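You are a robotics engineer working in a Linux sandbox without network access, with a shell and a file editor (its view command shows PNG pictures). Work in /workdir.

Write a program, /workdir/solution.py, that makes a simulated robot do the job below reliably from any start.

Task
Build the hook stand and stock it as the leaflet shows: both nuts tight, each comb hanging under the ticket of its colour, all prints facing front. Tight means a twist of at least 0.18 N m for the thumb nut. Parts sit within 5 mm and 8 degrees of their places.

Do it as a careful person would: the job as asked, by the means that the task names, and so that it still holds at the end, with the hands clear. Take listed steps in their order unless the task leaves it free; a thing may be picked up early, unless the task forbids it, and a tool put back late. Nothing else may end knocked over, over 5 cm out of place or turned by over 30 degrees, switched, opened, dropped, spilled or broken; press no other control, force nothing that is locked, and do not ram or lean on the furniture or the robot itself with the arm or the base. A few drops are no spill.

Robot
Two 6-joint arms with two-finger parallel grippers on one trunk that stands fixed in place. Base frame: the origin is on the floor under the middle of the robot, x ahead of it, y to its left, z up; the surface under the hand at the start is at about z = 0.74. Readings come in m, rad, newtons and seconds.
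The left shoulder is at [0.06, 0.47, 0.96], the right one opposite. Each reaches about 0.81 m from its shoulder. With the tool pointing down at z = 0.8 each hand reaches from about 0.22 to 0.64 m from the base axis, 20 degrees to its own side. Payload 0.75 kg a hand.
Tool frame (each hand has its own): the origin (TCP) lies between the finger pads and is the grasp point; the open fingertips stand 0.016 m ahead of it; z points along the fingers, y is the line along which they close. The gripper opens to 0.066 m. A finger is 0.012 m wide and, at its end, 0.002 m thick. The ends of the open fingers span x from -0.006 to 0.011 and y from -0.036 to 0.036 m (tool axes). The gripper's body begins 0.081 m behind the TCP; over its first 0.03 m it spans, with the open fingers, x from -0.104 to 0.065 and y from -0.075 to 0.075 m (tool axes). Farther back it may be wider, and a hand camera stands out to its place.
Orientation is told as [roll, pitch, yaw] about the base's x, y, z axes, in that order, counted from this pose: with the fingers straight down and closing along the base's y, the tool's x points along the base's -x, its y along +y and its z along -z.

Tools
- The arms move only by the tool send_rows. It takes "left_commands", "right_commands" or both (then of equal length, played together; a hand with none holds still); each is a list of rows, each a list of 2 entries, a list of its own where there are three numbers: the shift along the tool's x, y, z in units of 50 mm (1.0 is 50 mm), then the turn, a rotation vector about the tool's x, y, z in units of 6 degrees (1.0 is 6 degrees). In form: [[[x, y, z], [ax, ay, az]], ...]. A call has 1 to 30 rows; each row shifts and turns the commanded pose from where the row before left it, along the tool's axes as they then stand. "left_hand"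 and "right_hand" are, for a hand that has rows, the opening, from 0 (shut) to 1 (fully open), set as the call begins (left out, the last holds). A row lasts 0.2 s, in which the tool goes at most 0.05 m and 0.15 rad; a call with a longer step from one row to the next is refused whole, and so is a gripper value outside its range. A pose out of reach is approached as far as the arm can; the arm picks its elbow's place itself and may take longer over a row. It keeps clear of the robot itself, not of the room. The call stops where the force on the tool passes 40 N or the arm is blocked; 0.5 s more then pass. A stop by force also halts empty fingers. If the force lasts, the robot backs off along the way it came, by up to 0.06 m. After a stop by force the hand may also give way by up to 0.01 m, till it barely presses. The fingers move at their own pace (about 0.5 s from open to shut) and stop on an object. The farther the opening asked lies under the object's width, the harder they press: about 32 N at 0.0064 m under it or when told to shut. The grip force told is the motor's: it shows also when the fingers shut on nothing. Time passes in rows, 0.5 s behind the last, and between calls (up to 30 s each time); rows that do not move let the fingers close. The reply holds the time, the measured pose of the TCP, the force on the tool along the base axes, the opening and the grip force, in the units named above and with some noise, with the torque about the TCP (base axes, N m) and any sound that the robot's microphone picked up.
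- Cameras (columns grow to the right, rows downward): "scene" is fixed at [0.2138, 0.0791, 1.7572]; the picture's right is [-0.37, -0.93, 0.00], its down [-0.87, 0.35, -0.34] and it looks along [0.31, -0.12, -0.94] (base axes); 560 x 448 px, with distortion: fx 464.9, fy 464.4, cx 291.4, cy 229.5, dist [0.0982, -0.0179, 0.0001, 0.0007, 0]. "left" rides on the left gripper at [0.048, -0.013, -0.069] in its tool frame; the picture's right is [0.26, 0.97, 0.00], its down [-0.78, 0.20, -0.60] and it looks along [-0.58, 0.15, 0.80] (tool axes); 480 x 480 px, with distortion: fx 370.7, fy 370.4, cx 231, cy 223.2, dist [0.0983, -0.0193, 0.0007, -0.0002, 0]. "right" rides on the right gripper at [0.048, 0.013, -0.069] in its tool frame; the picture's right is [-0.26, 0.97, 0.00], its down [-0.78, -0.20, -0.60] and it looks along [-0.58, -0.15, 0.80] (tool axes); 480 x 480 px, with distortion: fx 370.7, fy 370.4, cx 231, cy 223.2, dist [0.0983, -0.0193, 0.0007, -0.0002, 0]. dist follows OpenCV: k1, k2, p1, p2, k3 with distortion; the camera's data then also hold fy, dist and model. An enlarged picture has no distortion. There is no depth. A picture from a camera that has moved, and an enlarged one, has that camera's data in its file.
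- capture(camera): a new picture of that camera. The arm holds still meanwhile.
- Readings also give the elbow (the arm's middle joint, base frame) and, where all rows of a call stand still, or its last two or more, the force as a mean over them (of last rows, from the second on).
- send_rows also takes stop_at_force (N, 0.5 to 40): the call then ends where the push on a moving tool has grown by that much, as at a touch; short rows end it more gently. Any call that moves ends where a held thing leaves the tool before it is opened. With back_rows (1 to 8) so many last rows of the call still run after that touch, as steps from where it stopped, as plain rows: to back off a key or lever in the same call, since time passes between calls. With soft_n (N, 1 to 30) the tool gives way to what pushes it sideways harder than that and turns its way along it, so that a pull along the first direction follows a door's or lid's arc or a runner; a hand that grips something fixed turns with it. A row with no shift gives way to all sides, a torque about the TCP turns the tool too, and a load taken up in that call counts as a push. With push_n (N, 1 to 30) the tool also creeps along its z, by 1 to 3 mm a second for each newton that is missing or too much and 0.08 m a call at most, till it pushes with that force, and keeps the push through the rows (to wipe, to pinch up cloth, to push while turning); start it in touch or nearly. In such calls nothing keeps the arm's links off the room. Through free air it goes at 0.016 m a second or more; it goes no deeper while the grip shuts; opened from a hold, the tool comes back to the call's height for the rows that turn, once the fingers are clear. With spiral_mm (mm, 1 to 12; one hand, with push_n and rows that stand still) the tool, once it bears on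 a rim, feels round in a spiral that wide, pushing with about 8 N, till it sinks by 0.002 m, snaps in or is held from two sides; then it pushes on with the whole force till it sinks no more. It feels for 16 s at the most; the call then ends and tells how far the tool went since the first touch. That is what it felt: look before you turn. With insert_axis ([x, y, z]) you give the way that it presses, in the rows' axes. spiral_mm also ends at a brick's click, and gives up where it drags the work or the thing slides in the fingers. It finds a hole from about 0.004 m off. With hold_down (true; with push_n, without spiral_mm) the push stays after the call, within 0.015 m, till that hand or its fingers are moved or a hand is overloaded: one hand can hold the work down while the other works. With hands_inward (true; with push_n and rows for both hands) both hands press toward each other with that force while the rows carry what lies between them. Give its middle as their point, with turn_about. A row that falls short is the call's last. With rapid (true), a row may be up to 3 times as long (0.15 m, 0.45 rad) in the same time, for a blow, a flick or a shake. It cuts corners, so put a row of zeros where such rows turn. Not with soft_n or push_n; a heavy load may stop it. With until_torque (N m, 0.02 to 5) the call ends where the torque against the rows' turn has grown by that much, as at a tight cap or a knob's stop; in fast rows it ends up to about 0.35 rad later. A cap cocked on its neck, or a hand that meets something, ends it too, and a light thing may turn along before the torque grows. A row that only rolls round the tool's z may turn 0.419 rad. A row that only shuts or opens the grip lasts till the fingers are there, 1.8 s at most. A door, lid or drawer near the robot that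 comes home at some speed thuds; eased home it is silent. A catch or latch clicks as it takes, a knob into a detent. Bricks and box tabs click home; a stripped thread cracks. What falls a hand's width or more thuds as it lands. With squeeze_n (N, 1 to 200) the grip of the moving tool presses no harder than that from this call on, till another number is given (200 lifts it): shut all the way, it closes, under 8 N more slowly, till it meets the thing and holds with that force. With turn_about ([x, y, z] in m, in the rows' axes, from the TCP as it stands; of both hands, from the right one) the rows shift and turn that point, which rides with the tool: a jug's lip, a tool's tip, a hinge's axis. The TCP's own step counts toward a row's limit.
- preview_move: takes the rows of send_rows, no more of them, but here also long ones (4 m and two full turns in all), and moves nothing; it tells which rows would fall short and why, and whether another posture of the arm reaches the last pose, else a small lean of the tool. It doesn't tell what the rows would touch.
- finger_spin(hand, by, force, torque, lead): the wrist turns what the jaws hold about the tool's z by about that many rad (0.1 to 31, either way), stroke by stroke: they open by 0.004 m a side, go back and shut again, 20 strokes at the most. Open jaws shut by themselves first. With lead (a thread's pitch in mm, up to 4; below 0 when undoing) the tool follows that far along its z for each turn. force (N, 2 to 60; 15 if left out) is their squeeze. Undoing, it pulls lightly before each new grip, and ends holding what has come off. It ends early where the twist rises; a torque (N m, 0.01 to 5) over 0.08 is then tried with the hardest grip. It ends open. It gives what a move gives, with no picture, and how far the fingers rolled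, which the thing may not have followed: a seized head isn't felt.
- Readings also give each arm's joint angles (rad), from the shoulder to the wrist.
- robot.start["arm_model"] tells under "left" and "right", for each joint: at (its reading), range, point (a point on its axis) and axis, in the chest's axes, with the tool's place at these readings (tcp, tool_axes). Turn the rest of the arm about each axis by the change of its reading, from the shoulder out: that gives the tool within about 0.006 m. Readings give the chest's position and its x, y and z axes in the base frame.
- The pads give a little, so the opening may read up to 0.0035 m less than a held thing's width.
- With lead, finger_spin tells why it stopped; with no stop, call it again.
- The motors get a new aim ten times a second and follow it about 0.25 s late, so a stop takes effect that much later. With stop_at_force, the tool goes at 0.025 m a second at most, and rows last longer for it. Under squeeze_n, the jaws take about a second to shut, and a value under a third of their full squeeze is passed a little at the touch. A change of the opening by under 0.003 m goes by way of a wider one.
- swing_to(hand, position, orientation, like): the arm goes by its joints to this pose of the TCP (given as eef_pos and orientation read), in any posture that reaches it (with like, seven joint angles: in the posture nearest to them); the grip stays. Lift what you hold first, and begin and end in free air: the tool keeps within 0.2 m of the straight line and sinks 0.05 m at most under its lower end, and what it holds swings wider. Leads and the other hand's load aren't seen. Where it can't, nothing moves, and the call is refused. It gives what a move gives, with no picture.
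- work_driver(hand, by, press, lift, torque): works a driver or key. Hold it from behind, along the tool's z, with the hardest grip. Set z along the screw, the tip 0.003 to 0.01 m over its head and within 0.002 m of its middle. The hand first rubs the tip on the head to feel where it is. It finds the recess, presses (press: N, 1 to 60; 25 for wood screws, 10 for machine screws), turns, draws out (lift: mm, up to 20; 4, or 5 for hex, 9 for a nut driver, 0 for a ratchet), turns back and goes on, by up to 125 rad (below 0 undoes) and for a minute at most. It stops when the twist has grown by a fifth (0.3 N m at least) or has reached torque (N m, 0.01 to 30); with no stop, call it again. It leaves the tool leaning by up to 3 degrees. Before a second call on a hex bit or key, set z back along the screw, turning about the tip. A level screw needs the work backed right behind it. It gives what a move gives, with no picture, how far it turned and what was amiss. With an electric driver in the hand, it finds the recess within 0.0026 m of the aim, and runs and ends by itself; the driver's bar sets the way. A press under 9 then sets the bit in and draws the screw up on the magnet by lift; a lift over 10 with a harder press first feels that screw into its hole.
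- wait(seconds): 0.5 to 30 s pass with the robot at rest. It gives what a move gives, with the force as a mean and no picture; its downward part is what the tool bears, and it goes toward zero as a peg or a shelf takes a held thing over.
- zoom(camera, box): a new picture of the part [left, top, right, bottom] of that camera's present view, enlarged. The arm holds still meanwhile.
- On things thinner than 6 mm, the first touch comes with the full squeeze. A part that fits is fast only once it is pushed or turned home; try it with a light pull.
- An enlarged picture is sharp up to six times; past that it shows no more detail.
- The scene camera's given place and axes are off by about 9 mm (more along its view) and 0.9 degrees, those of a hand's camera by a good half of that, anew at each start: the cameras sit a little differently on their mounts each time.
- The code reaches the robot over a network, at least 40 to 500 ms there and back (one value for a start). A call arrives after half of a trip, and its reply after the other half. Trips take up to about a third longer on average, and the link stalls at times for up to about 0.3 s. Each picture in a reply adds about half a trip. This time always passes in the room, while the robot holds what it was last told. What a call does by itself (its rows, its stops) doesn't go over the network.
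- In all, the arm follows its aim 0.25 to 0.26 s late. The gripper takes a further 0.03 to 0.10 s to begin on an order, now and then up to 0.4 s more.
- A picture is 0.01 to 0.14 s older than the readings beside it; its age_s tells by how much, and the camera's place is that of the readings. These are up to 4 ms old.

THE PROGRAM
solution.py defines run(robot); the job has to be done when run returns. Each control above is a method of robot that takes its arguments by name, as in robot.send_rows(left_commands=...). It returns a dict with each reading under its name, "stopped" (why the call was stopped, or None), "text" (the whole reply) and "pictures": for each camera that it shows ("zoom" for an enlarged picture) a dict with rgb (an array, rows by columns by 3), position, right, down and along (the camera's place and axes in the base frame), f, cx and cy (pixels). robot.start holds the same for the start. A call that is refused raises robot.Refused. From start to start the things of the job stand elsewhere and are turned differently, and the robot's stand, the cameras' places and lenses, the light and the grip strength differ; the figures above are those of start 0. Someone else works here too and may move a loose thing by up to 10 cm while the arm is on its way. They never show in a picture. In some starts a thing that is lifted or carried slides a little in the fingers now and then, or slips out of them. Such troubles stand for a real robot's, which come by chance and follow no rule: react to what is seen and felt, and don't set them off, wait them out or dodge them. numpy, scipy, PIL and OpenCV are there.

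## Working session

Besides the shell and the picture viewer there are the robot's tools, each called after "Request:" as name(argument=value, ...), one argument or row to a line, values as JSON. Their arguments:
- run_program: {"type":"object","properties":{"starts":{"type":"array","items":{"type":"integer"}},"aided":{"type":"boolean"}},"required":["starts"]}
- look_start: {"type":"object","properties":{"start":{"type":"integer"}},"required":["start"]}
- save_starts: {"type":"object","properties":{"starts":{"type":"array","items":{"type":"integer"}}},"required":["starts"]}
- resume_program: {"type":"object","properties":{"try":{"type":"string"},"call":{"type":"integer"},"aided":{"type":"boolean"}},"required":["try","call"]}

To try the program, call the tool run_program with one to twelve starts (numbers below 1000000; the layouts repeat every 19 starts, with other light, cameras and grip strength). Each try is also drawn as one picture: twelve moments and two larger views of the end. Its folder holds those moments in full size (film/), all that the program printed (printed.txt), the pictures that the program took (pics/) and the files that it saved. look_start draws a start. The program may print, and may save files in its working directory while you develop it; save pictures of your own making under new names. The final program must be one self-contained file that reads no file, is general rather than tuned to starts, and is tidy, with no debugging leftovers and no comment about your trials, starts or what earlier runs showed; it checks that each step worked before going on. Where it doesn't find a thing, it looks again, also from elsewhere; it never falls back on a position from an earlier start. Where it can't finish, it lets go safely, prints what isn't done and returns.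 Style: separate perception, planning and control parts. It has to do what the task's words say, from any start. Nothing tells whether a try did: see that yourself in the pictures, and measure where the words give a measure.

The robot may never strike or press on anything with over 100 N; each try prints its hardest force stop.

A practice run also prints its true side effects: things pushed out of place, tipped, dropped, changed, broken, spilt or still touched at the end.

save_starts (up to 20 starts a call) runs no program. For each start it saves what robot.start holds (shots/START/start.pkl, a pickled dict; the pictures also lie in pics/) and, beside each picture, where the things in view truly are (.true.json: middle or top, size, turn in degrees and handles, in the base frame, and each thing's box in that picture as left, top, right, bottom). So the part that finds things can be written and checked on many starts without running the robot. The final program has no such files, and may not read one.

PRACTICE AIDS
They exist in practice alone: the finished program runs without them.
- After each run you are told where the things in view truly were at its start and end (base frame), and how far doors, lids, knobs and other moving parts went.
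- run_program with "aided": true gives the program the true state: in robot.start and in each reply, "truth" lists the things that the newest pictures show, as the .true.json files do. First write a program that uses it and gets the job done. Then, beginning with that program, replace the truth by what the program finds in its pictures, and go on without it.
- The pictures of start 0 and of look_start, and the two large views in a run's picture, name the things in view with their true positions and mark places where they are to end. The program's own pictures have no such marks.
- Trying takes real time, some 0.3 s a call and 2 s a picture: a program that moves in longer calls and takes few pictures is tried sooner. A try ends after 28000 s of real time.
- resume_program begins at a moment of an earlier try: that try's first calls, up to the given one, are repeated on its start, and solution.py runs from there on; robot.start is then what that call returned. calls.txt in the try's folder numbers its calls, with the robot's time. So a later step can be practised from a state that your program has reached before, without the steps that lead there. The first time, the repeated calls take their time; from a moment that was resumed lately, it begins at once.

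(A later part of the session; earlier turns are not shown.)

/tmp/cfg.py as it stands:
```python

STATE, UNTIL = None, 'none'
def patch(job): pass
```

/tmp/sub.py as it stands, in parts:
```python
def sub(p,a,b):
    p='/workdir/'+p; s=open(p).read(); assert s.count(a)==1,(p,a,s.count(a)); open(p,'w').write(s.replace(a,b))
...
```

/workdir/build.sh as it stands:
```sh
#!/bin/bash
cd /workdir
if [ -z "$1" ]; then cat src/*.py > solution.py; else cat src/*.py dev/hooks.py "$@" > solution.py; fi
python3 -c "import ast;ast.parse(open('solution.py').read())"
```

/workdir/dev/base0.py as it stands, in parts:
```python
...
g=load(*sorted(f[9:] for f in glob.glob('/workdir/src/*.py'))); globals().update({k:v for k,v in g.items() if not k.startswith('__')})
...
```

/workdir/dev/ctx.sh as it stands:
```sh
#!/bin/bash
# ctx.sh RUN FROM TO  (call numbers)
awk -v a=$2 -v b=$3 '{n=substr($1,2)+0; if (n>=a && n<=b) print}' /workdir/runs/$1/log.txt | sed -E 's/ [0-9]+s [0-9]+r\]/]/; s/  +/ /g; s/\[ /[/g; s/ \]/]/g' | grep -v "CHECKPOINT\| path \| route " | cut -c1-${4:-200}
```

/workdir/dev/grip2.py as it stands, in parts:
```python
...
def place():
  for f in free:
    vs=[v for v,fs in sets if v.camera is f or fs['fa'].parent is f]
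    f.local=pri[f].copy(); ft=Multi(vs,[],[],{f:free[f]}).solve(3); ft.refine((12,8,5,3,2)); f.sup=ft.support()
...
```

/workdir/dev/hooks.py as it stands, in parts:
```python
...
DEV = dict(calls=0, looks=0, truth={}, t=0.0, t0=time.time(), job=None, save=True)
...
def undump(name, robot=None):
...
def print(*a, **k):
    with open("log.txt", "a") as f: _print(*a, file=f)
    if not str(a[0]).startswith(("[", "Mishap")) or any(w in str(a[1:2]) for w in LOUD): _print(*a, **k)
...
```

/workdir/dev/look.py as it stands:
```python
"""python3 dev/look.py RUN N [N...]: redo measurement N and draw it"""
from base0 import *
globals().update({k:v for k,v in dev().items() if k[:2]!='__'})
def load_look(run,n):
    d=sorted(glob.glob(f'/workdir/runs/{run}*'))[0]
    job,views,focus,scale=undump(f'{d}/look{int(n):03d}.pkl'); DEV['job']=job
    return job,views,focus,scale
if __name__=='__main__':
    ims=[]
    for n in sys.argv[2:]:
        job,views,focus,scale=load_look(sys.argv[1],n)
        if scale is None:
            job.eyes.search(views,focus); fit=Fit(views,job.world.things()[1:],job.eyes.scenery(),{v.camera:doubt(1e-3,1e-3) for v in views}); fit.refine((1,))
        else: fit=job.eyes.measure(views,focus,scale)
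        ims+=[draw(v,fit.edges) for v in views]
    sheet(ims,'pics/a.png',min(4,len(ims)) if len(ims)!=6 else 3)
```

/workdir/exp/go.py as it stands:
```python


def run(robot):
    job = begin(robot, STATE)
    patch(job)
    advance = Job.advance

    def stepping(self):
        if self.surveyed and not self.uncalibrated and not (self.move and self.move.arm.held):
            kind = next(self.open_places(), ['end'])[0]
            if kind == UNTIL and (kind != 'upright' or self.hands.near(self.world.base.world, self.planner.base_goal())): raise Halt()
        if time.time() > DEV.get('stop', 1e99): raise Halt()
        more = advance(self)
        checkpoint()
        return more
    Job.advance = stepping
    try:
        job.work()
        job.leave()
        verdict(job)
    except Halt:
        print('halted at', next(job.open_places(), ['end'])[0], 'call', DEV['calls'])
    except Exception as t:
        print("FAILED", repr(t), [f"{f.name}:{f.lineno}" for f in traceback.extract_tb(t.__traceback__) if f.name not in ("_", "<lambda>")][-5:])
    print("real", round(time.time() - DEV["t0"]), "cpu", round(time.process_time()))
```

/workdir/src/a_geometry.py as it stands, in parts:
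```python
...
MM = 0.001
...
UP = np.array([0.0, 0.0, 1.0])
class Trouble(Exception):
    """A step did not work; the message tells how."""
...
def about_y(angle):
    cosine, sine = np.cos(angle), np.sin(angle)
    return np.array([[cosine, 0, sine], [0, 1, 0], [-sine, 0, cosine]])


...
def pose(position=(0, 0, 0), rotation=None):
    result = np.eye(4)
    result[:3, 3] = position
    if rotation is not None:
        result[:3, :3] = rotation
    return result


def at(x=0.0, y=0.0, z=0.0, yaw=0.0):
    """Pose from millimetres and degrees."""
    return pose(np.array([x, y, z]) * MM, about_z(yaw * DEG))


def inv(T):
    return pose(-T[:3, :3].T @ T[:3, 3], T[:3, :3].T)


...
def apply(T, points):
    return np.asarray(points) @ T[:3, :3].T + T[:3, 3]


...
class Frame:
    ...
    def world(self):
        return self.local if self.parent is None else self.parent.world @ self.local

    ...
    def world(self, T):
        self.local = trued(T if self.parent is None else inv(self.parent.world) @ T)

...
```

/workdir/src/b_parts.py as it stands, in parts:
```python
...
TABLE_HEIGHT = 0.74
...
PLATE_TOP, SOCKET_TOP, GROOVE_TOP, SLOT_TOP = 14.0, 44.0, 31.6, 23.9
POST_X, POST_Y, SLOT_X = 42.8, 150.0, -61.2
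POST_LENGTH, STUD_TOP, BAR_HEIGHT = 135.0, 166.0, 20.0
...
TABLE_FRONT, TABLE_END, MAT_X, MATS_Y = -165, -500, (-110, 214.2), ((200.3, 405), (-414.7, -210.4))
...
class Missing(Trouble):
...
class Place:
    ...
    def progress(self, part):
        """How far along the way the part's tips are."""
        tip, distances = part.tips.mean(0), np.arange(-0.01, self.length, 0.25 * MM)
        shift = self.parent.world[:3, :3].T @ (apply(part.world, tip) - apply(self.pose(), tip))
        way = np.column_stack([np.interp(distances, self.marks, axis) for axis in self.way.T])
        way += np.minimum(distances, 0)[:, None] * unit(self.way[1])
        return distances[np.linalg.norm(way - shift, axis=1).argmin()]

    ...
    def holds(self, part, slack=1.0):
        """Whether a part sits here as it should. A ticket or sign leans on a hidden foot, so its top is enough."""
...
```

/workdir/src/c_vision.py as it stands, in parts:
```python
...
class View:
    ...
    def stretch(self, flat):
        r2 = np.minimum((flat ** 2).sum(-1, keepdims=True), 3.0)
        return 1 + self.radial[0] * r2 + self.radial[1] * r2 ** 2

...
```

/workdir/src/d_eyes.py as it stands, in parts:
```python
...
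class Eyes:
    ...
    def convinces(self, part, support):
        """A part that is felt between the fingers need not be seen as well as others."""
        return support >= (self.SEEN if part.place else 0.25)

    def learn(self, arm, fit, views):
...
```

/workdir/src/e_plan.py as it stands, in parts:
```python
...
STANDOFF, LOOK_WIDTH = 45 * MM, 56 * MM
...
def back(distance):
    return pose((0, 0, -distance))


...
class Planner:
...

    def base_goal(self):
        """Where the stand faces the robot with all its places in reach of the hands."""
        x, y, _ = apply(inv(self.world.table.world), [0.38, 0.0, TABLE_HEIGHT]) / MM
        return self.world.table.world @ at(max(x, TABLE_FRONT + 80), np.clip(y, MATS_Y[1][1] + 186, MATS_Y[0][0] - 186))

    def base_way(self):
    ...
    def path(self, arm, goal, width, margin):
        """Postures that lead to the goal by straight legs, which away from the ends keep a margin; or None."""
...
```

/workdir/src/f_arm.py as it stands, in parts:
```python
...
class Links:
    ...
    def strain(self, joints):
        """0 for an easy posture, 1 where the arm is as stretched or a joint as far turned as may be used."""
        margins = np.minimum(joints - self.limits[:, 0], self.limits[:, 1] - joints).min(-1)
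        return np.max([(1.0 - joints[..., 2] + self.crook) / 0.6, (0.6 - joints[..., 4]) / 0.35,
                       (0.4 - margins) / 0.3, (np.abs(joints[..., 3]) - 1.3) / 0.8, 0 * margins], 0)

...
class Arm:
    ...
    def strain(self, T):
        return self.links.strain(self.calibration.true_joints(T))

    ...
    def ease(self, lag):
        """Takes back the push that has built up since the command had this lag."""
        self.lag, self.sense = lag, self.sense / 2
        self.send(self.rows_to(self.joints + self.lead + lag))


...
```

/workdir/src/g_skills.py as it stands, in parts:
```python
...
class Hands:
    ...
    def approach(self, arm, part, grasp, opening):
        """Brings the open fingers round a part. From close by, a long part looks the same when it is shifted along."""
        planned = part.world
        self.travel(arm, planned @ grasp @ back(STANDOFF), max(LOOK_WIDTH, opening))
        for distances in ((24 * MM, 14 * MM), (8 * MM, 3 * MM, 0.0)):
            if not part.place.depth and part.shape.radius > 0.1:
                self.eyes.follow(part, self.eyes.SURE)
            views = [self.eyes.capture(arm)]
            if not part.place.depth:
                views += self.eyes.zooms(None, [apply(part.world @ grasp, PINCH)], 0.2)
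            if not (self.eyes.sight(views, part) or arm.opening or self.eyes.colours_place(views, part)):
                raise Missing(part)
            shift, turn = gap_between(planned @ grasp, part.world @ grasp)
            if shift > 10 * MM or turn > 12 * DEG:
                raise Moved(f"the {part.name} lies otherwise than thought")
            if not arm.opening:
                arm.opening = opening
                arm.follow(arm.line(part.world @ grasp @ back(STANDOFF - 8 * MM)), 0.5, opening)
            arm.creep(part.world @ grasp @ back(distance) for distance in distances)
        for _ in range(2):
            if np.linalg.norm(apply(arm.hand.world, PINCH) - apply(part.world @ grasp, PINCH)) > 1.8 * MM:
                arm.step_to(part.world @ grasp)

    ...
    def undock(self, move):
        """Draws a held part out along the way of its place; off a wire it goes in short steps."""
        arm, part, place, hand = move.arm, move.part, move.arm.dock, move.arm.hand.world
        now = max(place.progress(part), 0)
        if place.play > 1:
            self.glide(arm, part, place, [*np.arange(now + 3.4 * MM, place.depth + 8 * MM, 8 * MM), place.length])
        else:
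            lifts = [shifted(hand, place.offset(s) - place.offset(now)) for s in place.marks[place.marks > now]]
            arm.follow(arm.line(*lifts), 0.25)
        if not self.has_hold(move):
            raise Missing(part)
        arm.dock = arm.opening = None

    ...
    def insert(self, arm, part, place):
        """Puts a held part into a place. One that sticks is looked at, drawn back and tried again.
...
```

```bash
cd /workdir; dev/ctx.sh 051_start213 240 262 230 | grep -v 'step err' | tail -14; cat mk.sh; sed -n 150,260p dev/hooks.py; ls exp dev
```

```text
[245] look53 x3.5 095_zoom:0.71/280 096_left:0.79/391 097_zoom:0.75/829 098_zoom:0.71/449 | upright:0.65/332 | left hand [0. 0. -0. -0. 0. 0.]; right hand [-0.1 0.1 0.3 -0.1 -0. -0.]; upright [0.4 -0. -0. 0.3 -0.1 0.3]; base [-0. 
[245] look54 x3.5 095_zoom:0.71/280 096_left:0.79/391 097_zoom:0.76/829 098_zoom:0.72/449 | upright:0.65/332 | right hand [-0.1 -0. 0.2 -0. -0. -0.]; upright [-0.6 -0.1 -0.7 0.2 0.6 0.5]; base [-0. -0.1 0.2 -0.1 -0. -0.] 2.1s
[245] done; misfit [0.4 0.4] True
[245] CARRY panel left cost 0.25 width 3 open [21. 21.] from [431.5 437.5 746. 89.3 0.] to [422.3 32.7 755.7 -1.2 0.3] depth 18 z [3.4 -0. -9.4] [-0.1 -3.5 -9.4] xz -0.3 strain 0.24 0.00
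[248] look55 x1.0 099_left:0.74/362 | panel:0.51/107 | left hand [-0.3 -0.3 0.3 0.1 -0.1 0.]; panel [0.1 -0. 0. 0.1 -0.1 0.] 0.2s
[248] look56 x3.5 099_left:0.71/336 | panel:0.52/107 | left hand [-0.5 -0.2 0.3 0.1 -0. 0.1]; panel [1. -0.4 0. -0.1 -0.7 -0.] 0.3s
[252] look57 x1.0 100_left:0.62/307 | panel:0.41/74 | left hand [0.1 0.8 0.2 -0. -0. -0.1]; panel [-0. -0.4 0. 4.3 -0. 0.2] 0.2s
[252] look58 x3.5 100_left:0.62/305 | panel:0.40/72 | left hand [0. 0.1 -0.1 -0. -0. -0.]; panel [-0. -0.4 0. 4.3 -0.1 0.1] 0.2s
[252] TROUBLE Moved('the panel lies otherwise than thought') ['carry:2721', 'pick:2440', 'grip:2395', 'approach:2384']
[253] width 21.0 -> 21.3 force 0.1
[254] CARRY panel left cost 0.16 width 3 open [21. 21.] from [431.6 437.1 746. 89.5 4.4] to [422.3 32.7 755.7 -1.2 0.3] depth 18 z [3.4 0.7 -9.4] [-0.1 -3.5 -9.4] xz -0.3 strain 0.14 0.00
[256] look59 x1.0 101_left:0.75/388 | panel:0.58/127 | left hand [-0. -0.7 -0.3 0.1 -0.1 0.1]; panel [0. 0.4 0. -4.2 0.1 -0.1] 0.2s
[260] look60 x1.0 102_left:0.66/374 | panel:0.31/121 | left hand [0.1 0.2 0. 0. -0.1 0.] 0.3s
[260] look61 x3.5 102_left:0.65/280 | panel:0.42/68 | left hand [-0.3 0.2 0.3 0. 0. -0.]; panel [-0. -0.4 0. 4.6 -0.1 0.] 0.2s
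#!/bin/bash
# mk.sh STATE(run:call or -) UNTIL [exp file]
cd /workdir
if [ "$1" = "-" ]; then S=None; else S="'/workdir/runs/${1%:*}/state$(printf %04d ${1#*:}).pkl'"; fi
printf "\nSTATE, UNTIL = $S, '$2'\ndef patch(job): pass\n" > /tmp/cfg.py
./build.sh /tmp/cfg.py exp/go.py $3
for _n in ("insert", "set_down"):
    @wrap_(Hands, _n)
    def _(old, self, arm, part, place):
        DEV["place"] = place; return old(self, arm, part, place)


@wrap_(Hands, "watch")
def _(old, self, arm, part, place, *a):
    old(self, arm, part, place, *a)
    say(f"  watch: s {place.progress(part) * 1e3:.1f} off", self.offsets(part, place).ravel() * 1e3, f"turn {place.misfit(part)[1] / DEG:.1f}", "spread", DEV["fit"].spread(part, place.parent, part.tips[0]) * U * 10)


for _n in ("path", "lookout", "route"):
    @wrap_(Planner, _n)
    def _(old, self, *a, _n=_n, **k):
        t = time.process_time(); r = old(self, *a, **k); t = time.process_time() - t
        if _n == "path": say("  path", a[0].side, r and len(r), a[3], f"{t:.1f}s")
        if _n == "lookout": say("  lookout", r is not None and (r @ a[0].camera.local)[:3, 3] * 1e3 - a[2].pose()[:3, 3] * 1e3, f"{t:.1f}s")
        if _n == "route": say(" route", a[0].name, r and round(r.cost, 2), f"{t:.1f}s")
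        return r


def checkpoint(tag=""):
    dump(f"state{DEV['calls']:04d}.pkl", DEV["job"]); say("CHECKPOINT", DEV["calls"], tag)


def begin(robot, state=None):
    spy = Spy(robot)
    if state:
        DEV["job"] = job = undump(state, spy); DEV["calls"] = DEV["first"] = int(state[-8:-4])
        if not hasattr(job, "surveyed"):
            job.__dict__.update(move=None, doubted=set(), in_a_row=0, surveyed=True, uncalibrated=[], inspected=False)
            job.planner.failed = []
            for a in job.arms: a.dock = a.opening = None
            for p in job.world.parts: p.seated = bool(p.place and p.place.depth and p.parent is not job.world.table)
        job.mishaps = Trouble, robot.Refused
        job.__dict__.setdefault("looked", True); job.__dict__.setdefault("loaded_slides", 0); job.__dict__.setdefault("tidyings", 0)
    else:
        DEV["job"] = job = Job(spy)
    return job


@wrap_(Job, "note")
def _(old, self, m):
    say("TROUBLE", repr(m), [f"{f.name}:{f.lineno}" for f in traceback.extract_tb(m.__traceback__) if f.name not in ("_", "<lambda>")][-4:])
    DEV["troubles"] = DEV.get("troubles", 0) + 1
    old(self, m)
    if DEV["troubles"] > DEV.get("most", 99) or self.in_a_row >= DEV.get("row", 99): raise Halt()


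class Halt(Exception): pass


@wrap_(Eyes, "absent")
def _(old, self, views, part):
    r = old(self, views, part)
    if r: say("  absent", part.name)
    return r


_steer = steer
def steer(aims):
    r = _steer(aims)
    say("   steer", *[f"{a.side[0]} off {twist_between(a.hand.world, T)[[0, 1, 2, 5]] * U[[0, 1, 2, 5]]} F {np.array(a.reply[a.side + '_ft_force'])} w {a.width * 1e3:.0f}" for a, T in aims.items()])
    return r


@wrap_(Hands, "slide")
def _(old, self, moves, way):
    say("SLIDE", brief(way[0]), "to", brief(way[-1]), [(m.arm.side, np.round(apply(m.grasp, PINCH) * 1e3).tolist(), m.grasp[:3, 2].round(1).tolist()) for m in moves])
    old(self, moves, way); say(" slid to", brief(self.world.base.world))


_print = print
def print(*a, **k):
    with open("log.txt", "a") as f: _print(*a, file=f)
    if not str(a[0]).startswith(("[", "Mishap")) or any(w in str(a[1:2]) for w in LOUD): _print(*a, **k)
LOUD = ("SOUND", "TROUBLE")


def verdict(job):
    """true places on the stand, from zooms (aided runs)"""
    w, e, seen, base = job.world, job.eyes, [], None
    if not w.base.parent: return
    for y in (150, 102, 34, -34, -102, -150):
        for z in (170, 30):
            DEV["truth"] = None; n, DEV["first"] = DEV.get("first", 0), 1e9
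            e.zooms(None, [apply(w.base.world, np.array([20 if z > 50 else -50, y, z]) * MM)], 0.1) if z > 50 or y == 34 else 0; DEV["first"] = n
            t = DEV["truth"] or []
            for t in t["things"] if isinstance(t, dict) else t:
                if "centre" in t and not any(o["name"] == t["name"] and np.linalg.norm(np.subtract(o["centre"], t["centre"])) < 0.006 for o in seen): seen.append(t)
    base = next((t for t in seen if t["name"] == "hook stand base"), None)
    if not base: return
    R, rows = about_z(-(base["yaw"] + 90) * DEG), {}
    for t in seen:
        p = R @ (np.subtract(t["centre"], base["centre"]) * 1e3) + [0, 0, 22]
        if t is not base: rows.setdefault(t["name"].split()[-1], []).append((-p[1], f"{t['name'][0] if t['name'].split()[-1] in ('comb', 'ticket') else ''}{p[0]:.0f},{p[1]:.0f},{p[2]:.0f} y{(t['yaw'] - base['yaw'] + 90) % 360 - 90:.0f} t{t['tilt']}"))
    print("TRUE base", base["centre"], base["yaw"], " | ".join(k + ": " + "; ".join(r for _, r in sorted(v)) for k, v in rows.items()))
Place.enough = 3 * MM
dev:
an4.py
an4b.py
base0.py
big.py
cmp.py
common.py
ctx.sh
dry.py
grip1.py
grip2.py
hooks.py
ims.pkl
kin0.py
lib0.py
look.py
m1.pkl
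m2.pkl
measure.py
measure2.py
measure3.py
pic.py
plot.py
pparts.py
rec4.pkl
room.py
scene0.pkl
sg.sh
sheet.py
sub.py
t1.py
t_b24.py
t_chk.py
t_comb.py
t_ev.py
t_fall.py
t_fb.py
t_fr.py
t_fr2.py
t_fr3.py
t_fr4.py
t_h3.py
t_hand.py
t_kit.py
t_looks.py
t_ls.py
t_mk.py
t_n20.py
t_path.py
t_plan.py
t_relay.py
t_route.py
t_route2.py
t_search.py
t_sign.py
t_sign2.py
t_slide.py
t_stand.py
t_stow.py
t_surv.py
t_survey.py
t_wire.py

exp:
e1.py
e10.py
e11.py
e2.py
e3.py
e4.py
e5.py
e6.py
e7.py
e8.py
e9.py
fr1.py
fr2.py
go.py
lift.py
nut1.py
nut2.py
sg.py
sg2.py
spi.py
```

```bash
cd /workdir; sed -n 215,469p src/c_vision.py
```

```text
    """

    def __init__(self, views, subjects, scenery, free, pending=(), limit=250):
        self.views, self.subjects, self.scenery, self.limit = views, subjects, scenery, limit
        self.frames, self.pending = list(free), set(pending)
        self.doubts = np.concatenate([unsure.sizes for unsure in free.values()])
        self.pivots = [unsure.pivot for unsure in free.values()]
        self.priors = self.state()
        self.edges, self.normal, self.seen = [], np.eye(len(self.doubts)), {}

    def state(self):
        return [frame.local.copy() for frame in self.frames]

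    def restore(self, state):
        for frame, local in zip(self.frames, state):
            frame.local = local.copy()

    def sample(self):
        self.edges = []
        for view in self.views:
            things = [thing for thing in self.subjects if self.matters(view, thing)]
            if things:
                caster = Caster(view.camera.world, [thing for thing in self.scenery if self.in_sight(view, thing)])
                self.edges += [Edges(view, thing, caster, 6, self.limit) for thing in things]
        self.edges = [edges for edges in self.edges if len(edges) >= 3]
        return bool(self.edges)

    def matters(self, view, thing):
        between = set(thing.chain()) ^ set(view.camera.chain())
        return not between & self.pending and not between.isdisjoint(self.frames) and self.in_sight(view, thing)

    @staticmethod
    def in_sight(view, thing):
        corners = apply(inv(view.camera.world) @ thing.world, thing.shape.bounds)
        low, high = view.field
        flat, depth = corners[:, :2], corners[:, 2:]
        return (depth > 0).any() and (flat > low * depth).any(0).all() and (flat < high * depth).any(0).all()

    def jacobian(self, edges):
        """Pixels across the edges for each standard deviation of each free frame."""
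        result = np.zeros((len(edges), len(self.doubts)))
        for i, (frame, pivot) in enumerate(zip(self.frames, self.pivots)):
            gradient = edges.gradient(frame, pivot)
            if gradient is not None:
                result[:, 6 * i:6 * i + 6] = gradient
        return result * self.doubts

    def step(self, change):
        for frame, pivot, twist in zip(self.frames, self.pivots, (change * self.doubts).reshape(-1, 6)):
            frame.local = trued(frame.local @ pivot @ pose(twist[:3], rot(twist[3:])) @ inv(pivot))

    def drift(self):
        moves = [inv(prior @ pivot) @ frame.local @ pivot
                 for prior, frame, pivot in zip(self.priors, self.frames, self.pivots)]
        return np.concatenate([twist_between(np.eye(4), move) for move in moves]) / self.doubts

    def search(self, keep):
        """The best few changes from a coarse search, two principal directions at a time."""
        jacobian = np.vstack([self.jacobian(edges) for edges in self.edges])
        power, axes = np.linalg.eigh(jacobian.T @ jacobian / len(jacobian))
        sizes, axes = np.sqrt(np.maximum(power[::-1], 1e-12)), axes[:, ::-1]
        reach = int(min(3.0 * np.percentile(np.linalg.norm(jacobian, axis=1), 85) + 4, 200))
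        for edges in self.edges:
            edges.scan(reach)
        thin = slice(None, None, 1 + len(jacobian) // 350)
        response = np.vstack([edges.response for edges in self.edges])[thin].astype(np.float32)
        effect = (jacobian @ axes)[thin].astype(np.float32)
        rows = np.arange(len(response)) * (response.shape[1] + 2)
        beam = np.zeros((1, len(sizes)))
        for first in range(0, 6, 2):
            if sizes[first] < 1.0:
                break
            slack = max(1.2, 0.6 * np.linalg.norm(sizes[first + 2:]), sizes[first] / 12)
            table = cv2.dilate(response, np.ones((1, 2 * int(slack) + 1), np.uint8))
            table = cv2.GaussianBlur(table, (0, 1), slack / 2)
            table = np.pad(table - 0.6 * table.mean(1, keepdims=True), ((0, 0), (1, 1)))
            counts = [int(min(3 * sizes[k] / slack, 30)) for k in (first, first + 1)]
            grid = np.array(list(itertools.product(*(np.linspace(-3, 3, 2 * n + 1) * (n > 0) for n in counts))))
            trials = np.repeat(beam, len(grid), 0)
            trials[:, first:first + 2] = np.tile(grid, (len(beam), 1))
            columns = trials[:, :first + 2].astype(np.float32) @ effect[:, :first + 2].T + reach + 2.5
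            scores = table.ravel()[rows + np.clip(columns, 0, table.shape[1] - 1).astype(np.int32)].mean(1)
            scores -= 0.004 * (trials ** 2).sum(1)
            beam = []
            while len(beam) < keep + 2 and scores.max() > -9:
                beam.append(trials[scores.argmax()])
                scores[np.linalg.norm((trials - beam[-1]) * sizes, axis=1) < 2 * slack] = -99
            beam = np.array(beam)
        return beam[:keep] @ axes.T

    def refine(self, tolerances):
        """Gauss-Newton steps with ever stricter matches; gives the share of edge points that were found."""
        if not self.sample():
            return 0.0
        for edges in self.edges:
            edges.scan(2 * tolerances[0] + 2)
        jacobians = [self.jacobian(edges) for edges in self.edges]
        for tolerance in tolerances:
            self.normal, pull = np.eye(len(self.doubts)), -self.drift()
            for edges, jacobian in zip(self.edges, jacobians):
                errors, trust = edges.matches(edges.moved(), np.hypot(tolerance, 0.2 * MM * edges.scale))
                weighted = jacobian.T * trust / (edges.variance + (tolerance / 3) ** 2)
                self.normal += weighted @ jacobian
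                pull += weighted @ errors
            self.step(np.linalg.solve(self.normal, pull))
        return self.support()

    def solve(self, tries=3):
        """Refines the best changes of the search and keeps the best; hiding edges from view earns nothing."""
        if not self.sample():
            return self
        start, count, results = self.state(), self.count(), []
        for change in self.search(tries):
            self.restore(start)
            self.step(change)
            support = self.refine((5, 4, 3, 2, 1.5)) * min(self.count() / count, 1) ** 0.5
            results.append((support - 0.003 * (self.drift() ** 2).sum(), self.state()))
            if support > 0.75:
                break
        self.restore(max(results, key=lambda result: result[0])[1])
        self.refine((2.5, 1.5, 1.2, 1.0))
        return self

    def chosen(self, thing, view):
        return [edges for edges in self.edges if thing in (None, edges.thing) and view in (None, edges.view)]

    def support(self, thing=None, view=None):
        """Share of the edge points (of one thing, in one view) that lie on a fitting edge in the pictures."""
        trust = [edges.matches(edges.moved(), np.hypot(2.5, 0.5 * MM * edges.scale))[1]
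                 for edges in self.chosen(thing, view)]
        return float(np.minimum(np.concatenate(trust) * 1.4, 1).mean()) if trust else 0.0

    def count(self, thing=None, view=None):
        return sum(map(len, self.chosen(thing, view)))

    def foresee(self):
        """What these views would tell if their edges showed as they should."""
        self.sample()
        information = np.zeros_like(self.normal)
        for edges in self.edges:
            jacobian = self.jacobian(edges)
            information += (jacobian.T * np.minimum(edges.strength, 0.6) / (edges.variance + 1)) @ jacobian
        return information

    def spread(self, thing, other, point):
        """Standard deviations of the place of a point of one thing against another (base axes)."""
        effect = np.zeros((6, len(self.doubts)))
        for i, (frame, pivot) in enumerate(zip(self.frames, self.pivots)):
            T = frame.world @ pivot
            block = np.kron(np.eye(2), T[:3, :3])
            block[:3, 3:] = cross(T[:3, :3].T, apply(thing.world, point) - T[:3, 3]).T
            effect[:, 6 * i:6 * i + 6] = block * ((frame in thing.chain()) - (frame in other.chain()))
        effect *= self.doubts
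        return np.sqrt(np.diag(effect @ np.linalg.solve(self.normal, effect.T)))


def fit_in_turn(views, subjects, scenery, free, order):
    """Finds some of the free frames one after the other, and then fits them all together."""
    together = Fit(views, subjects, scenery, free)
    for i, frame in enumerate(order):
        Fit(views, subjects, scenery, {frame: free[frame]}, order[i + 1:]).solve()
    together.refine((3, 2, 1.5, 1.2, 1.0))
    return together


# ======================================================================================
# Perception: finding a thing by its colour and outline
# ======================================================================================

def tones(rgb):
    """Colours as a complex number whose angle is the hue and whose size is the depth of the colour."""
    red, green, blue = np.moveaxis(np.log(np.asarray(rgb, np.float32) + 12), -1, 0)
    return (red - green) / 2 ** 0.5 + 1j * (red + green - 2 * blue) / 6 ** 0.5


def colour_gain(view, scenery):
    """What the picture's channels must be multiplied by to show the known things in their own colours."""
    grid = np.stack(np.meshgrid(*(np.linspace(3, size - 4, 30) for size in view.size)), -1)
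    _, expected = Caster(view.camera.world, scenery).cast(view.flats(grid.reshape(-1, 2)))
    known = (expected.mean(1) > 70) & (expected != ROOM_GREY).any(1)
    seen = view.sample(grid).reshape(-1, 3)[known] + 1
    return np.median(expected[known] / seen, 0) if known.sum() > 20 else np.ones(3)


def likeness(rgb, colour):
    """From -1 to 1: whether each pixel has this colour rather than another of the kit or the table."""
    seen, own, light = tones(rgb), tones(colour), np.mean(rgb, -1)
    if abs(own) < 0.1:
        return np.clip(np.minimum((0.13 - np.abs(seen)) / 0.04, (light - 140) / 20), -1, 1)
    rival = np.min([np.abs(np.angle(seen / tones(paint))) for paint in PALETTE if paint != colour], 0)
    least = min(0.5 if abs(np.angle(own / tones(WOOD))) < 0.9 else 0.1, 0.6 * abs(own))
    tests = (rival - np.abs(np.angle(seen / own))) / 0.1, (np.abs(seen) - least) / 0.05, (light - 25) / 10
    return np.clip(np.min(tests, 0), -1, 1)


def silhouette(view, placed, corner=(0, 0), size=None, scale=1.0):
    """A mask of where these (shape, pose) pairs lie in a window of the view."""
    mask = np.zeros(tuple(view.size if size is None else size)[::-1], np.uint8)
    to_camera = inv(view.camera.world)
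    for shape, T in placed:
        hulls = apply(to_camera @ T, shape.hulls)
        for hull in hulls[(hulls[..., 2] > 0.02).all(1)]:
            outline = (view.pixels(hull[:, :2] / hull[:, 2:]) * scale - corner).clip(-4000, 4000)
            cv2.fillConvexPoly(mask, cv2.convexHull(np.int32(outline * 16)), 1, shift=4)
    return mask


def template(view, shape, T, corner, half, scale):
    """Where a shape should show its colour in a window of the view; white shows only on the faces that are lit."""
    mask = np.float32(silhouette(view, [(shape, T)], corner, (2 * half, 2 * half), scale))
    if abs(tones(shape.colour)) < 0.1:
        flat = view.flats((np.column_stack([columns, rows]) + corner) / scale)
        depth, colour = Caster(view.camera.world, [Frame("", T, None, shape)]).cast(flat)
        mask[rows, columns] = (depth < 8) & (colour.mean(1) > 0.8 * np.mean(shape.colour))
    return mask


def blobs(view, evidence, shape):
    """The pixels in the middle of the largest patches of evidence that could be this shape."""
    gap = 1 + 2 * int(0.04 * shape.radius * view.focal[0] / (view.camera.world[2, 3] - TABLE_HEIGHT))
    patches = cv2.morphologyEx(np.uint8(cv2.blur(evidence, (3, 3)) > 0.3), cv2.MORPH_CLOSE, np.ones((gap, gap)))
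    _, _, boxes, middles = cv2.connectedComponentsWithStats(patches)
    depths = apply(inv(view.camera.world), view.on_level(middles, TABLE_HEIGHT + 10 * MM))[:, 2]
    shares = boxes[:, 2:4].max(1) * depths / view.focal[0] / shape.radius
    return [middles[k] for k in 1 + np.argsort(-boxes[1:, 4])[:4] if shares[k] > 0.25]


def sightings(view, evidence, shape, lies, ground, count=4):
    """The likeliest poses of a shape that lies on the ground in one of these ways, with their scores."""
    found = []
    for blob in blobs(view, evidence, shape):
        spot = view.on_level(blob, TABLE_HEIGHT + 10 * MM)
        pixels = shape.radius * view.focal[0] / apply(inv(view.camera.world), spot)[2]
        scale = min(1.0, 50 / pixels)
        half, middle = int(pixels * scale * 1.5) + 6, np.round(blob * scale).astype(int)
        small = cv2.resize(evidence, None, fx=scale, fy=scale, interpolation=cv2.INTER_AREA)
        window = np.pad(small, 2 * half + 2)[middle[1] + 2:, middle[0] + 2:][:4 * half, :4 * half] + 0.15
        for lie, yaw in itertools.product(lies, range(0, 360, 4 if shape.radius > 0.1 else 12)):
            T = pose((*spot[:2], ground(spot)), about_z(yaw * DEG)) @ lie
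            mask = template(view, shape, T, middle - half, half, scale)
            _, score, _, best = cv2.minMaxLoc(cv2.matchTemplate(window, mask, cv2.TM_CCORR))
            there = view.on_level(blob + (np.array(best) - half) / scale, spot[2])
            if score > 0.15 * mask.sum() > 0:
                found.append((score ** 2 / mask.sum() / scale ** 2, shifted(T, there - spot)))
    return distinct(found, count, 0.02, 0.3)


def distinct(scored, count, shift, turn):
    """The best few of these scored poses that differ from each other by a shift or a turn."""
    chosen = []
    for _, T in sorted(scored, key=lambda entry: -entry[0]):
        if len(chosen) < count and all(np.greater(gap_between(T, other), (shift, turn)).any() for other in chosen):
            chosen.append(T)
    return chosen
```

```bash
cd /workdir; cat exp/go.py; python3 - <<'E'
import sys; sys.path.insert(0,'dev')
from sub import *
sub('src/d_eyes.py','''        """A part that is felt between the fingers need not be seen as well as others."""
        return support >= (self.SEEN if part.place else 0.25)
''','''        """A part felt between the fingers need not be seen as well as others; one askew in its holder, better."""
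        if part.place is None:
            return support >= 0.25
        askew = part.place.depth and part.parent is self.world.table and not part.place.holds(part)
        return support >= (self.SURE if askew else self.SEEN)
''')
sub('src/g_skills.py','''        now = max(place.progress(part), 0)
''','''        now, lag = max(place.progress(part), 0), arm.lag
''')
sub('src/g_skills.py','''            raise Missing(part)
        arm.dock = arm.opening = None
''','''            raise Missing(part)
        if place.progress(part) < place.depth - 3 * MM:
            arm.ease(lag)
            raise Trouble(f"the {part.name} does not come out")
        arm.dock = arm.opening = None
''')
sub('src/e_plan.py','''    def base_goal(self):
        """Where the stand faces the robot with all its places in reach of the hands."""
        x, y, _ = apply(inv(self.world.table.world), [0.38, 0.0, TABLE_HEIGHT]) / MM
        return self.world.table.world @ at(max(x, TABLE_FRONT + 80), np.clip(y, MATS_Y[1][1] + 186, MATS_Y[0][0] - 186))
''','''    def stretch(self, T):
        """The greater strain of the two arms above their nuts, with the base at this pose."""
        above = pose(UP * (PLATE_TOP + STUD_TOP + 12) * MM, about_y(np.pi)) @ back(STANDOFF)
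        return max(arm.strain(T @ at(POST_X, arm.sign * POST_Y) @ above) for arm in self.arms)

    def base_goal(self):
        """Where the stand faces the robot with all its places in reach of the hands."""
        table = self.world.table.world
        x, y, _ = apply(inv(table), [0.38, 0.0, TABLE_HEIGHT]) / MM
        x, y = max(x, TABLE_FRONT + 80), np.clip(y, MATS_Y[1][1] + 186, MATS_Y[0][0] - 186)
        while self.stretch(table @ at(x, y)) > 0.75 and x > TABLE_FRONT + 66:
            x -= 1
        return table @ at(x, y)
''')
E
./batch.sh 58 - none 12 30 2>&1 | tail -3
cat > /tmp/s7.py <<'E'
import sys; sys.path.insert(0,'/workdir/dev')
from look import *
np.set_printoptions(precision=0)
for d in sorted(glob.glob('/workdir/runs/0[45]*')):
    fs=sorted(glob.glob(d+'/state*'))
    if len(fs)<8: continue
    try: job=undump(fs[-1])
    except Exception as e: print(d,'ERR'); continue
    DEV['job']=job; w=job.world; pl=job.planner
    if not w.base.parent: continue
    n=int(d.split('start')[1]); g=pl.base_goal()
    print(d[14:],'L',n%19,'table',w.table.world[:2,3]*1e3,'base',w.base.world[:2,3]*1e3,'stretch %.2f'%pl.stretch(w.base.world),'goal',g[:2,3]*1e3,'%.2f'%pl.stretch(g),'root',[a.calibration.values[10:13]*1e3 for a in job.arms])
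E
python3 /tmp/s7.py 2>&1 | tail -50
```

```text
def run(robot):
    job = begin(robot, STATE)
    patch(job)
    advance = Job.advance

    def stepping(self):
        if self.surveyed and not self.uncalibrated and not (self.move and self.move.arm.held):
            kind = next(self.open_places(), ['end'])[0]
            if kind == UNTIL and (kind != 'upright' or self.hands.near(self.world.base.world, self.planner.base_goal())): raise Halt()
        if time.time() > DEV.get('stop', 1e99): raise Halt()
        more = advance(self)
        checkpoint()
        return more
    Job.advance = stepping
    try:
        job.work()
        job.leave()
        verdict(job)
    except Halt:
        print('halted at', next(job.open_places(), ['end'])[0], 'call', DEV['calls'])
    except Exception as t:
        print("FAILED", repr(t), [f"{f.name}:{f.lineno}" for f in traceback.extract_tb(t.__traceback__) if f.name not in ("_", "<lambda>")][-5:])
    print("real", round(time.time() - DEV["t0"]), "cpu", round(time.process_time()))
040_start34 L 15 table [465. -43.] base [589. -48.] stretch 1.67 goal [380. -29.] 0.30 root [array([-11.,   2.,  -0.]), array([  5.,  14., -13.])]
044_start104 L 9 table [360.  53.] base [380.  32.] stretch 0.33 goal [380.  29.] 0.29 root [array([-6.,  2., -1.]), array([-12.,   2.,  -1.])]
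044_start109 L 14 table [404. 124.] base [379. 101.] stretch 0.84 goal [372.  99.] 0.75 root [array([-21.,  22.,   1.]), array([-1., 15.,  0.])]
044_start137 L 4 table [378.  41.] base [380.  14.] stretch 0.16 goal [380.  17.] 0.18 root [array([ 5., -6.,  9.]), array([  0., -10.,  -1.])]
044_start34 L 15 table [465. -43.] base [590. -49.] stretch 1.67 goal [380. -29.] 0.29 root [array([-9.,  3., -2.]), array([ -2.,  10., -10.])]
045_start112 L 17 table [441.   5.] base [385.  -3.] stretch 0.00 goal [380.   0.] 0.00 root [array([30., 11.,  1.]), array([ 8., 12.,  1.])]
045_start120 L 6 table [368. -11.] base [381.  -1.] stretch 0.11 goal [380.   0.] 0.10 root [array([ -5., -13.,   1.]), array([ -6., -11.,   1.])]
045_start137 L 4 table [378.  41.] base [381.  16.] stretch 0.16 goal [380.  17.] 0.17 root [array([ 8., -6., -1.]), array([  1., -10.,  -1.])]
045_start34 L 15 table [465. -43.] base [380. -27.] stretch 0.33 goal [380. -29.] 0.31 root [array([-11.,   2.,  -2.]), array([-3., 10., -1.])]
046_start137 L 4 table [378.  41.] base [381.  17.] stretch 0.19 goal [380.  17.] 0.19 root [array([ 8., -5., -1.]), array([ -0., -11.,   0.])]
046_start28 L 9 table [370.  61.] base [379.  37.] stretch 0.18 goal [380.  37.] 0.19 root [array([ 5.,  8., -0.]), array([-2., 10.,  1.])]
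046_start34 L 15 table [465. -43.] base [381. -28.] stretch 0.31 goal [380. -29.] 0.31 root [array([-11.,   2.,  -0.]), array([-4., 10.,  0.])]
046_start53 L 15 table [490. -55.] base [408. -38.] stretch 0.33 goal [405. -41.] 0.32 root [array([16., -8., -0.]), array([18., -2.,  3.])]
047_start106 L 11 table [409.   1.] base [391.   1.] stretch 0.19 goal [380.  -0.] 0.07 root [array([5., 9., 1.]), array([-25.,  11.,   2.])]
047_start108 L 13 table [413.  51.] base [380.  28.] stretch 0.35 goal [381.  27.] 0.36 root [array([3., 8., 1.]), array([-25.,   4.,  -1.])]
047_start114 L 0 table [477.   5.] base [394.   0.] stretch 0.12 goal [392.   0.] 0.11 root [array([-2.,  4.,  0.]), array([ 2.,  2., -0.])]
047_start116 L 2 table [459.  -2.] base [380.  -1.] stretch 0.06 goal [380.  -0.] 0.08 root [array([-15.,  -3.,   1.]), array([-6., -6.,  1.])]
049_start111 L 16 table [397. -98.] base [378. -84.] stretch 1.34 goal [350. -82.] 0.74 root [array([-14.,  10.,   2.]), array([-27.,   7.,   1.])]
049_start113 L 18 table [411.  49.] base [380.  25.] stretch 0.27 goal [380.  25.] 0.29 root [array([-10.,   1.,  -0.]), array([-15.,   1.,   0.])]
049_start118 L 4 table [366.  31.] base [378.   7.] stretch 0.23 goal [380.   7.] 0.25 root [array([ -6., -17.,   0.]), array([ -6., -21.,  -1.])]
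049_start129 L 15 table [471. -57.] base [386. -41.] stretch 0.31 goal [386. -41.] 0.31 root [array([5., 1., 8.]), array([-8.,  6., -2.])]
050_start201 L 11 table [436.  -3.] base [378.  -0.] stretch 0.00 goal [380.  -0.] 0.00 root [array([ 13., -11.,   1.]), array([22., -8.,  1.])]
050_start202 L 12 table [456.  50.] base [380.  26.] stretch 0.28 goal [380.  26.] 0.28 root [array([-19.,   3.,   2.]), array([-16.,   4.,   0.])]
050_start203 L 13 table [409.  55.] base [380.  29.] stretch 0.41 goal [379.  30.] 0.39 root [array([-20.,  -3.,   3.]), array([ -7., -10.,  -1.])]
050_start208 L 18 table [405.  51.] base [381.  27.] stretch 0.34 goal [381.  27.] 0.33 root [array([-7.,  9., -2.]), array([-28.,   9.,  -1.])]
051_start213 L 4 table [377.  58.] base [381.  34.] stretch 0.15 goal [380.  34.] 0.19 root [array([11., 14., -0.]), array([-6., 10.,  1.])]
051_start218 L 9 table [366.  37.] base [380.  14.] stretch 0.24 goal [380.  12.] 0.24 root [array([  5., -11.,  -1.]), array([-13., -10.,  -0.])]
051_start220 L 11 table [411.  -2.] base [379.  -1.] stretch 0.03 goal [380.  -0.] 0.07 root [array([-6., -4.,  1.]), array([-9., -1.,  0.])]
051_start228 L 0 table [477.  -4.] base [391.  -0.] stretch 0.10 goal [392.   0.] 0.13 root [array([-0., -3.,  2.]), array([-2., -5.,  0.])]
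052_start235 L 7 table [419.  -9.] base [379.   1.] stretch 0.02 goal [380.  -0.] 0.05 root [array([-3., -6., -1.]), array([-7., -4., -0.])]
052_start238 L 10 table [436.  95.] base [381.  70.] stretch 0.50 goal [379.  70.] 0.49 root [array([12., -6.,  1.]), array([22., -8.,  1.])]
052_start242 L 14 table [421. 108.] base [520.  90.] stretch 1.67 goal [379.  83.] 0.66 root [array([-3.,  7., -0.]), array([10., -0.,  1.])]
052_start244 L 16 table [ 417. -104.] base [379. -91.] stretch 0.95 goal [368. -90.] 0.74 root [array([-6., -3.,  0.]), array([-1., -5., -1.])]
```

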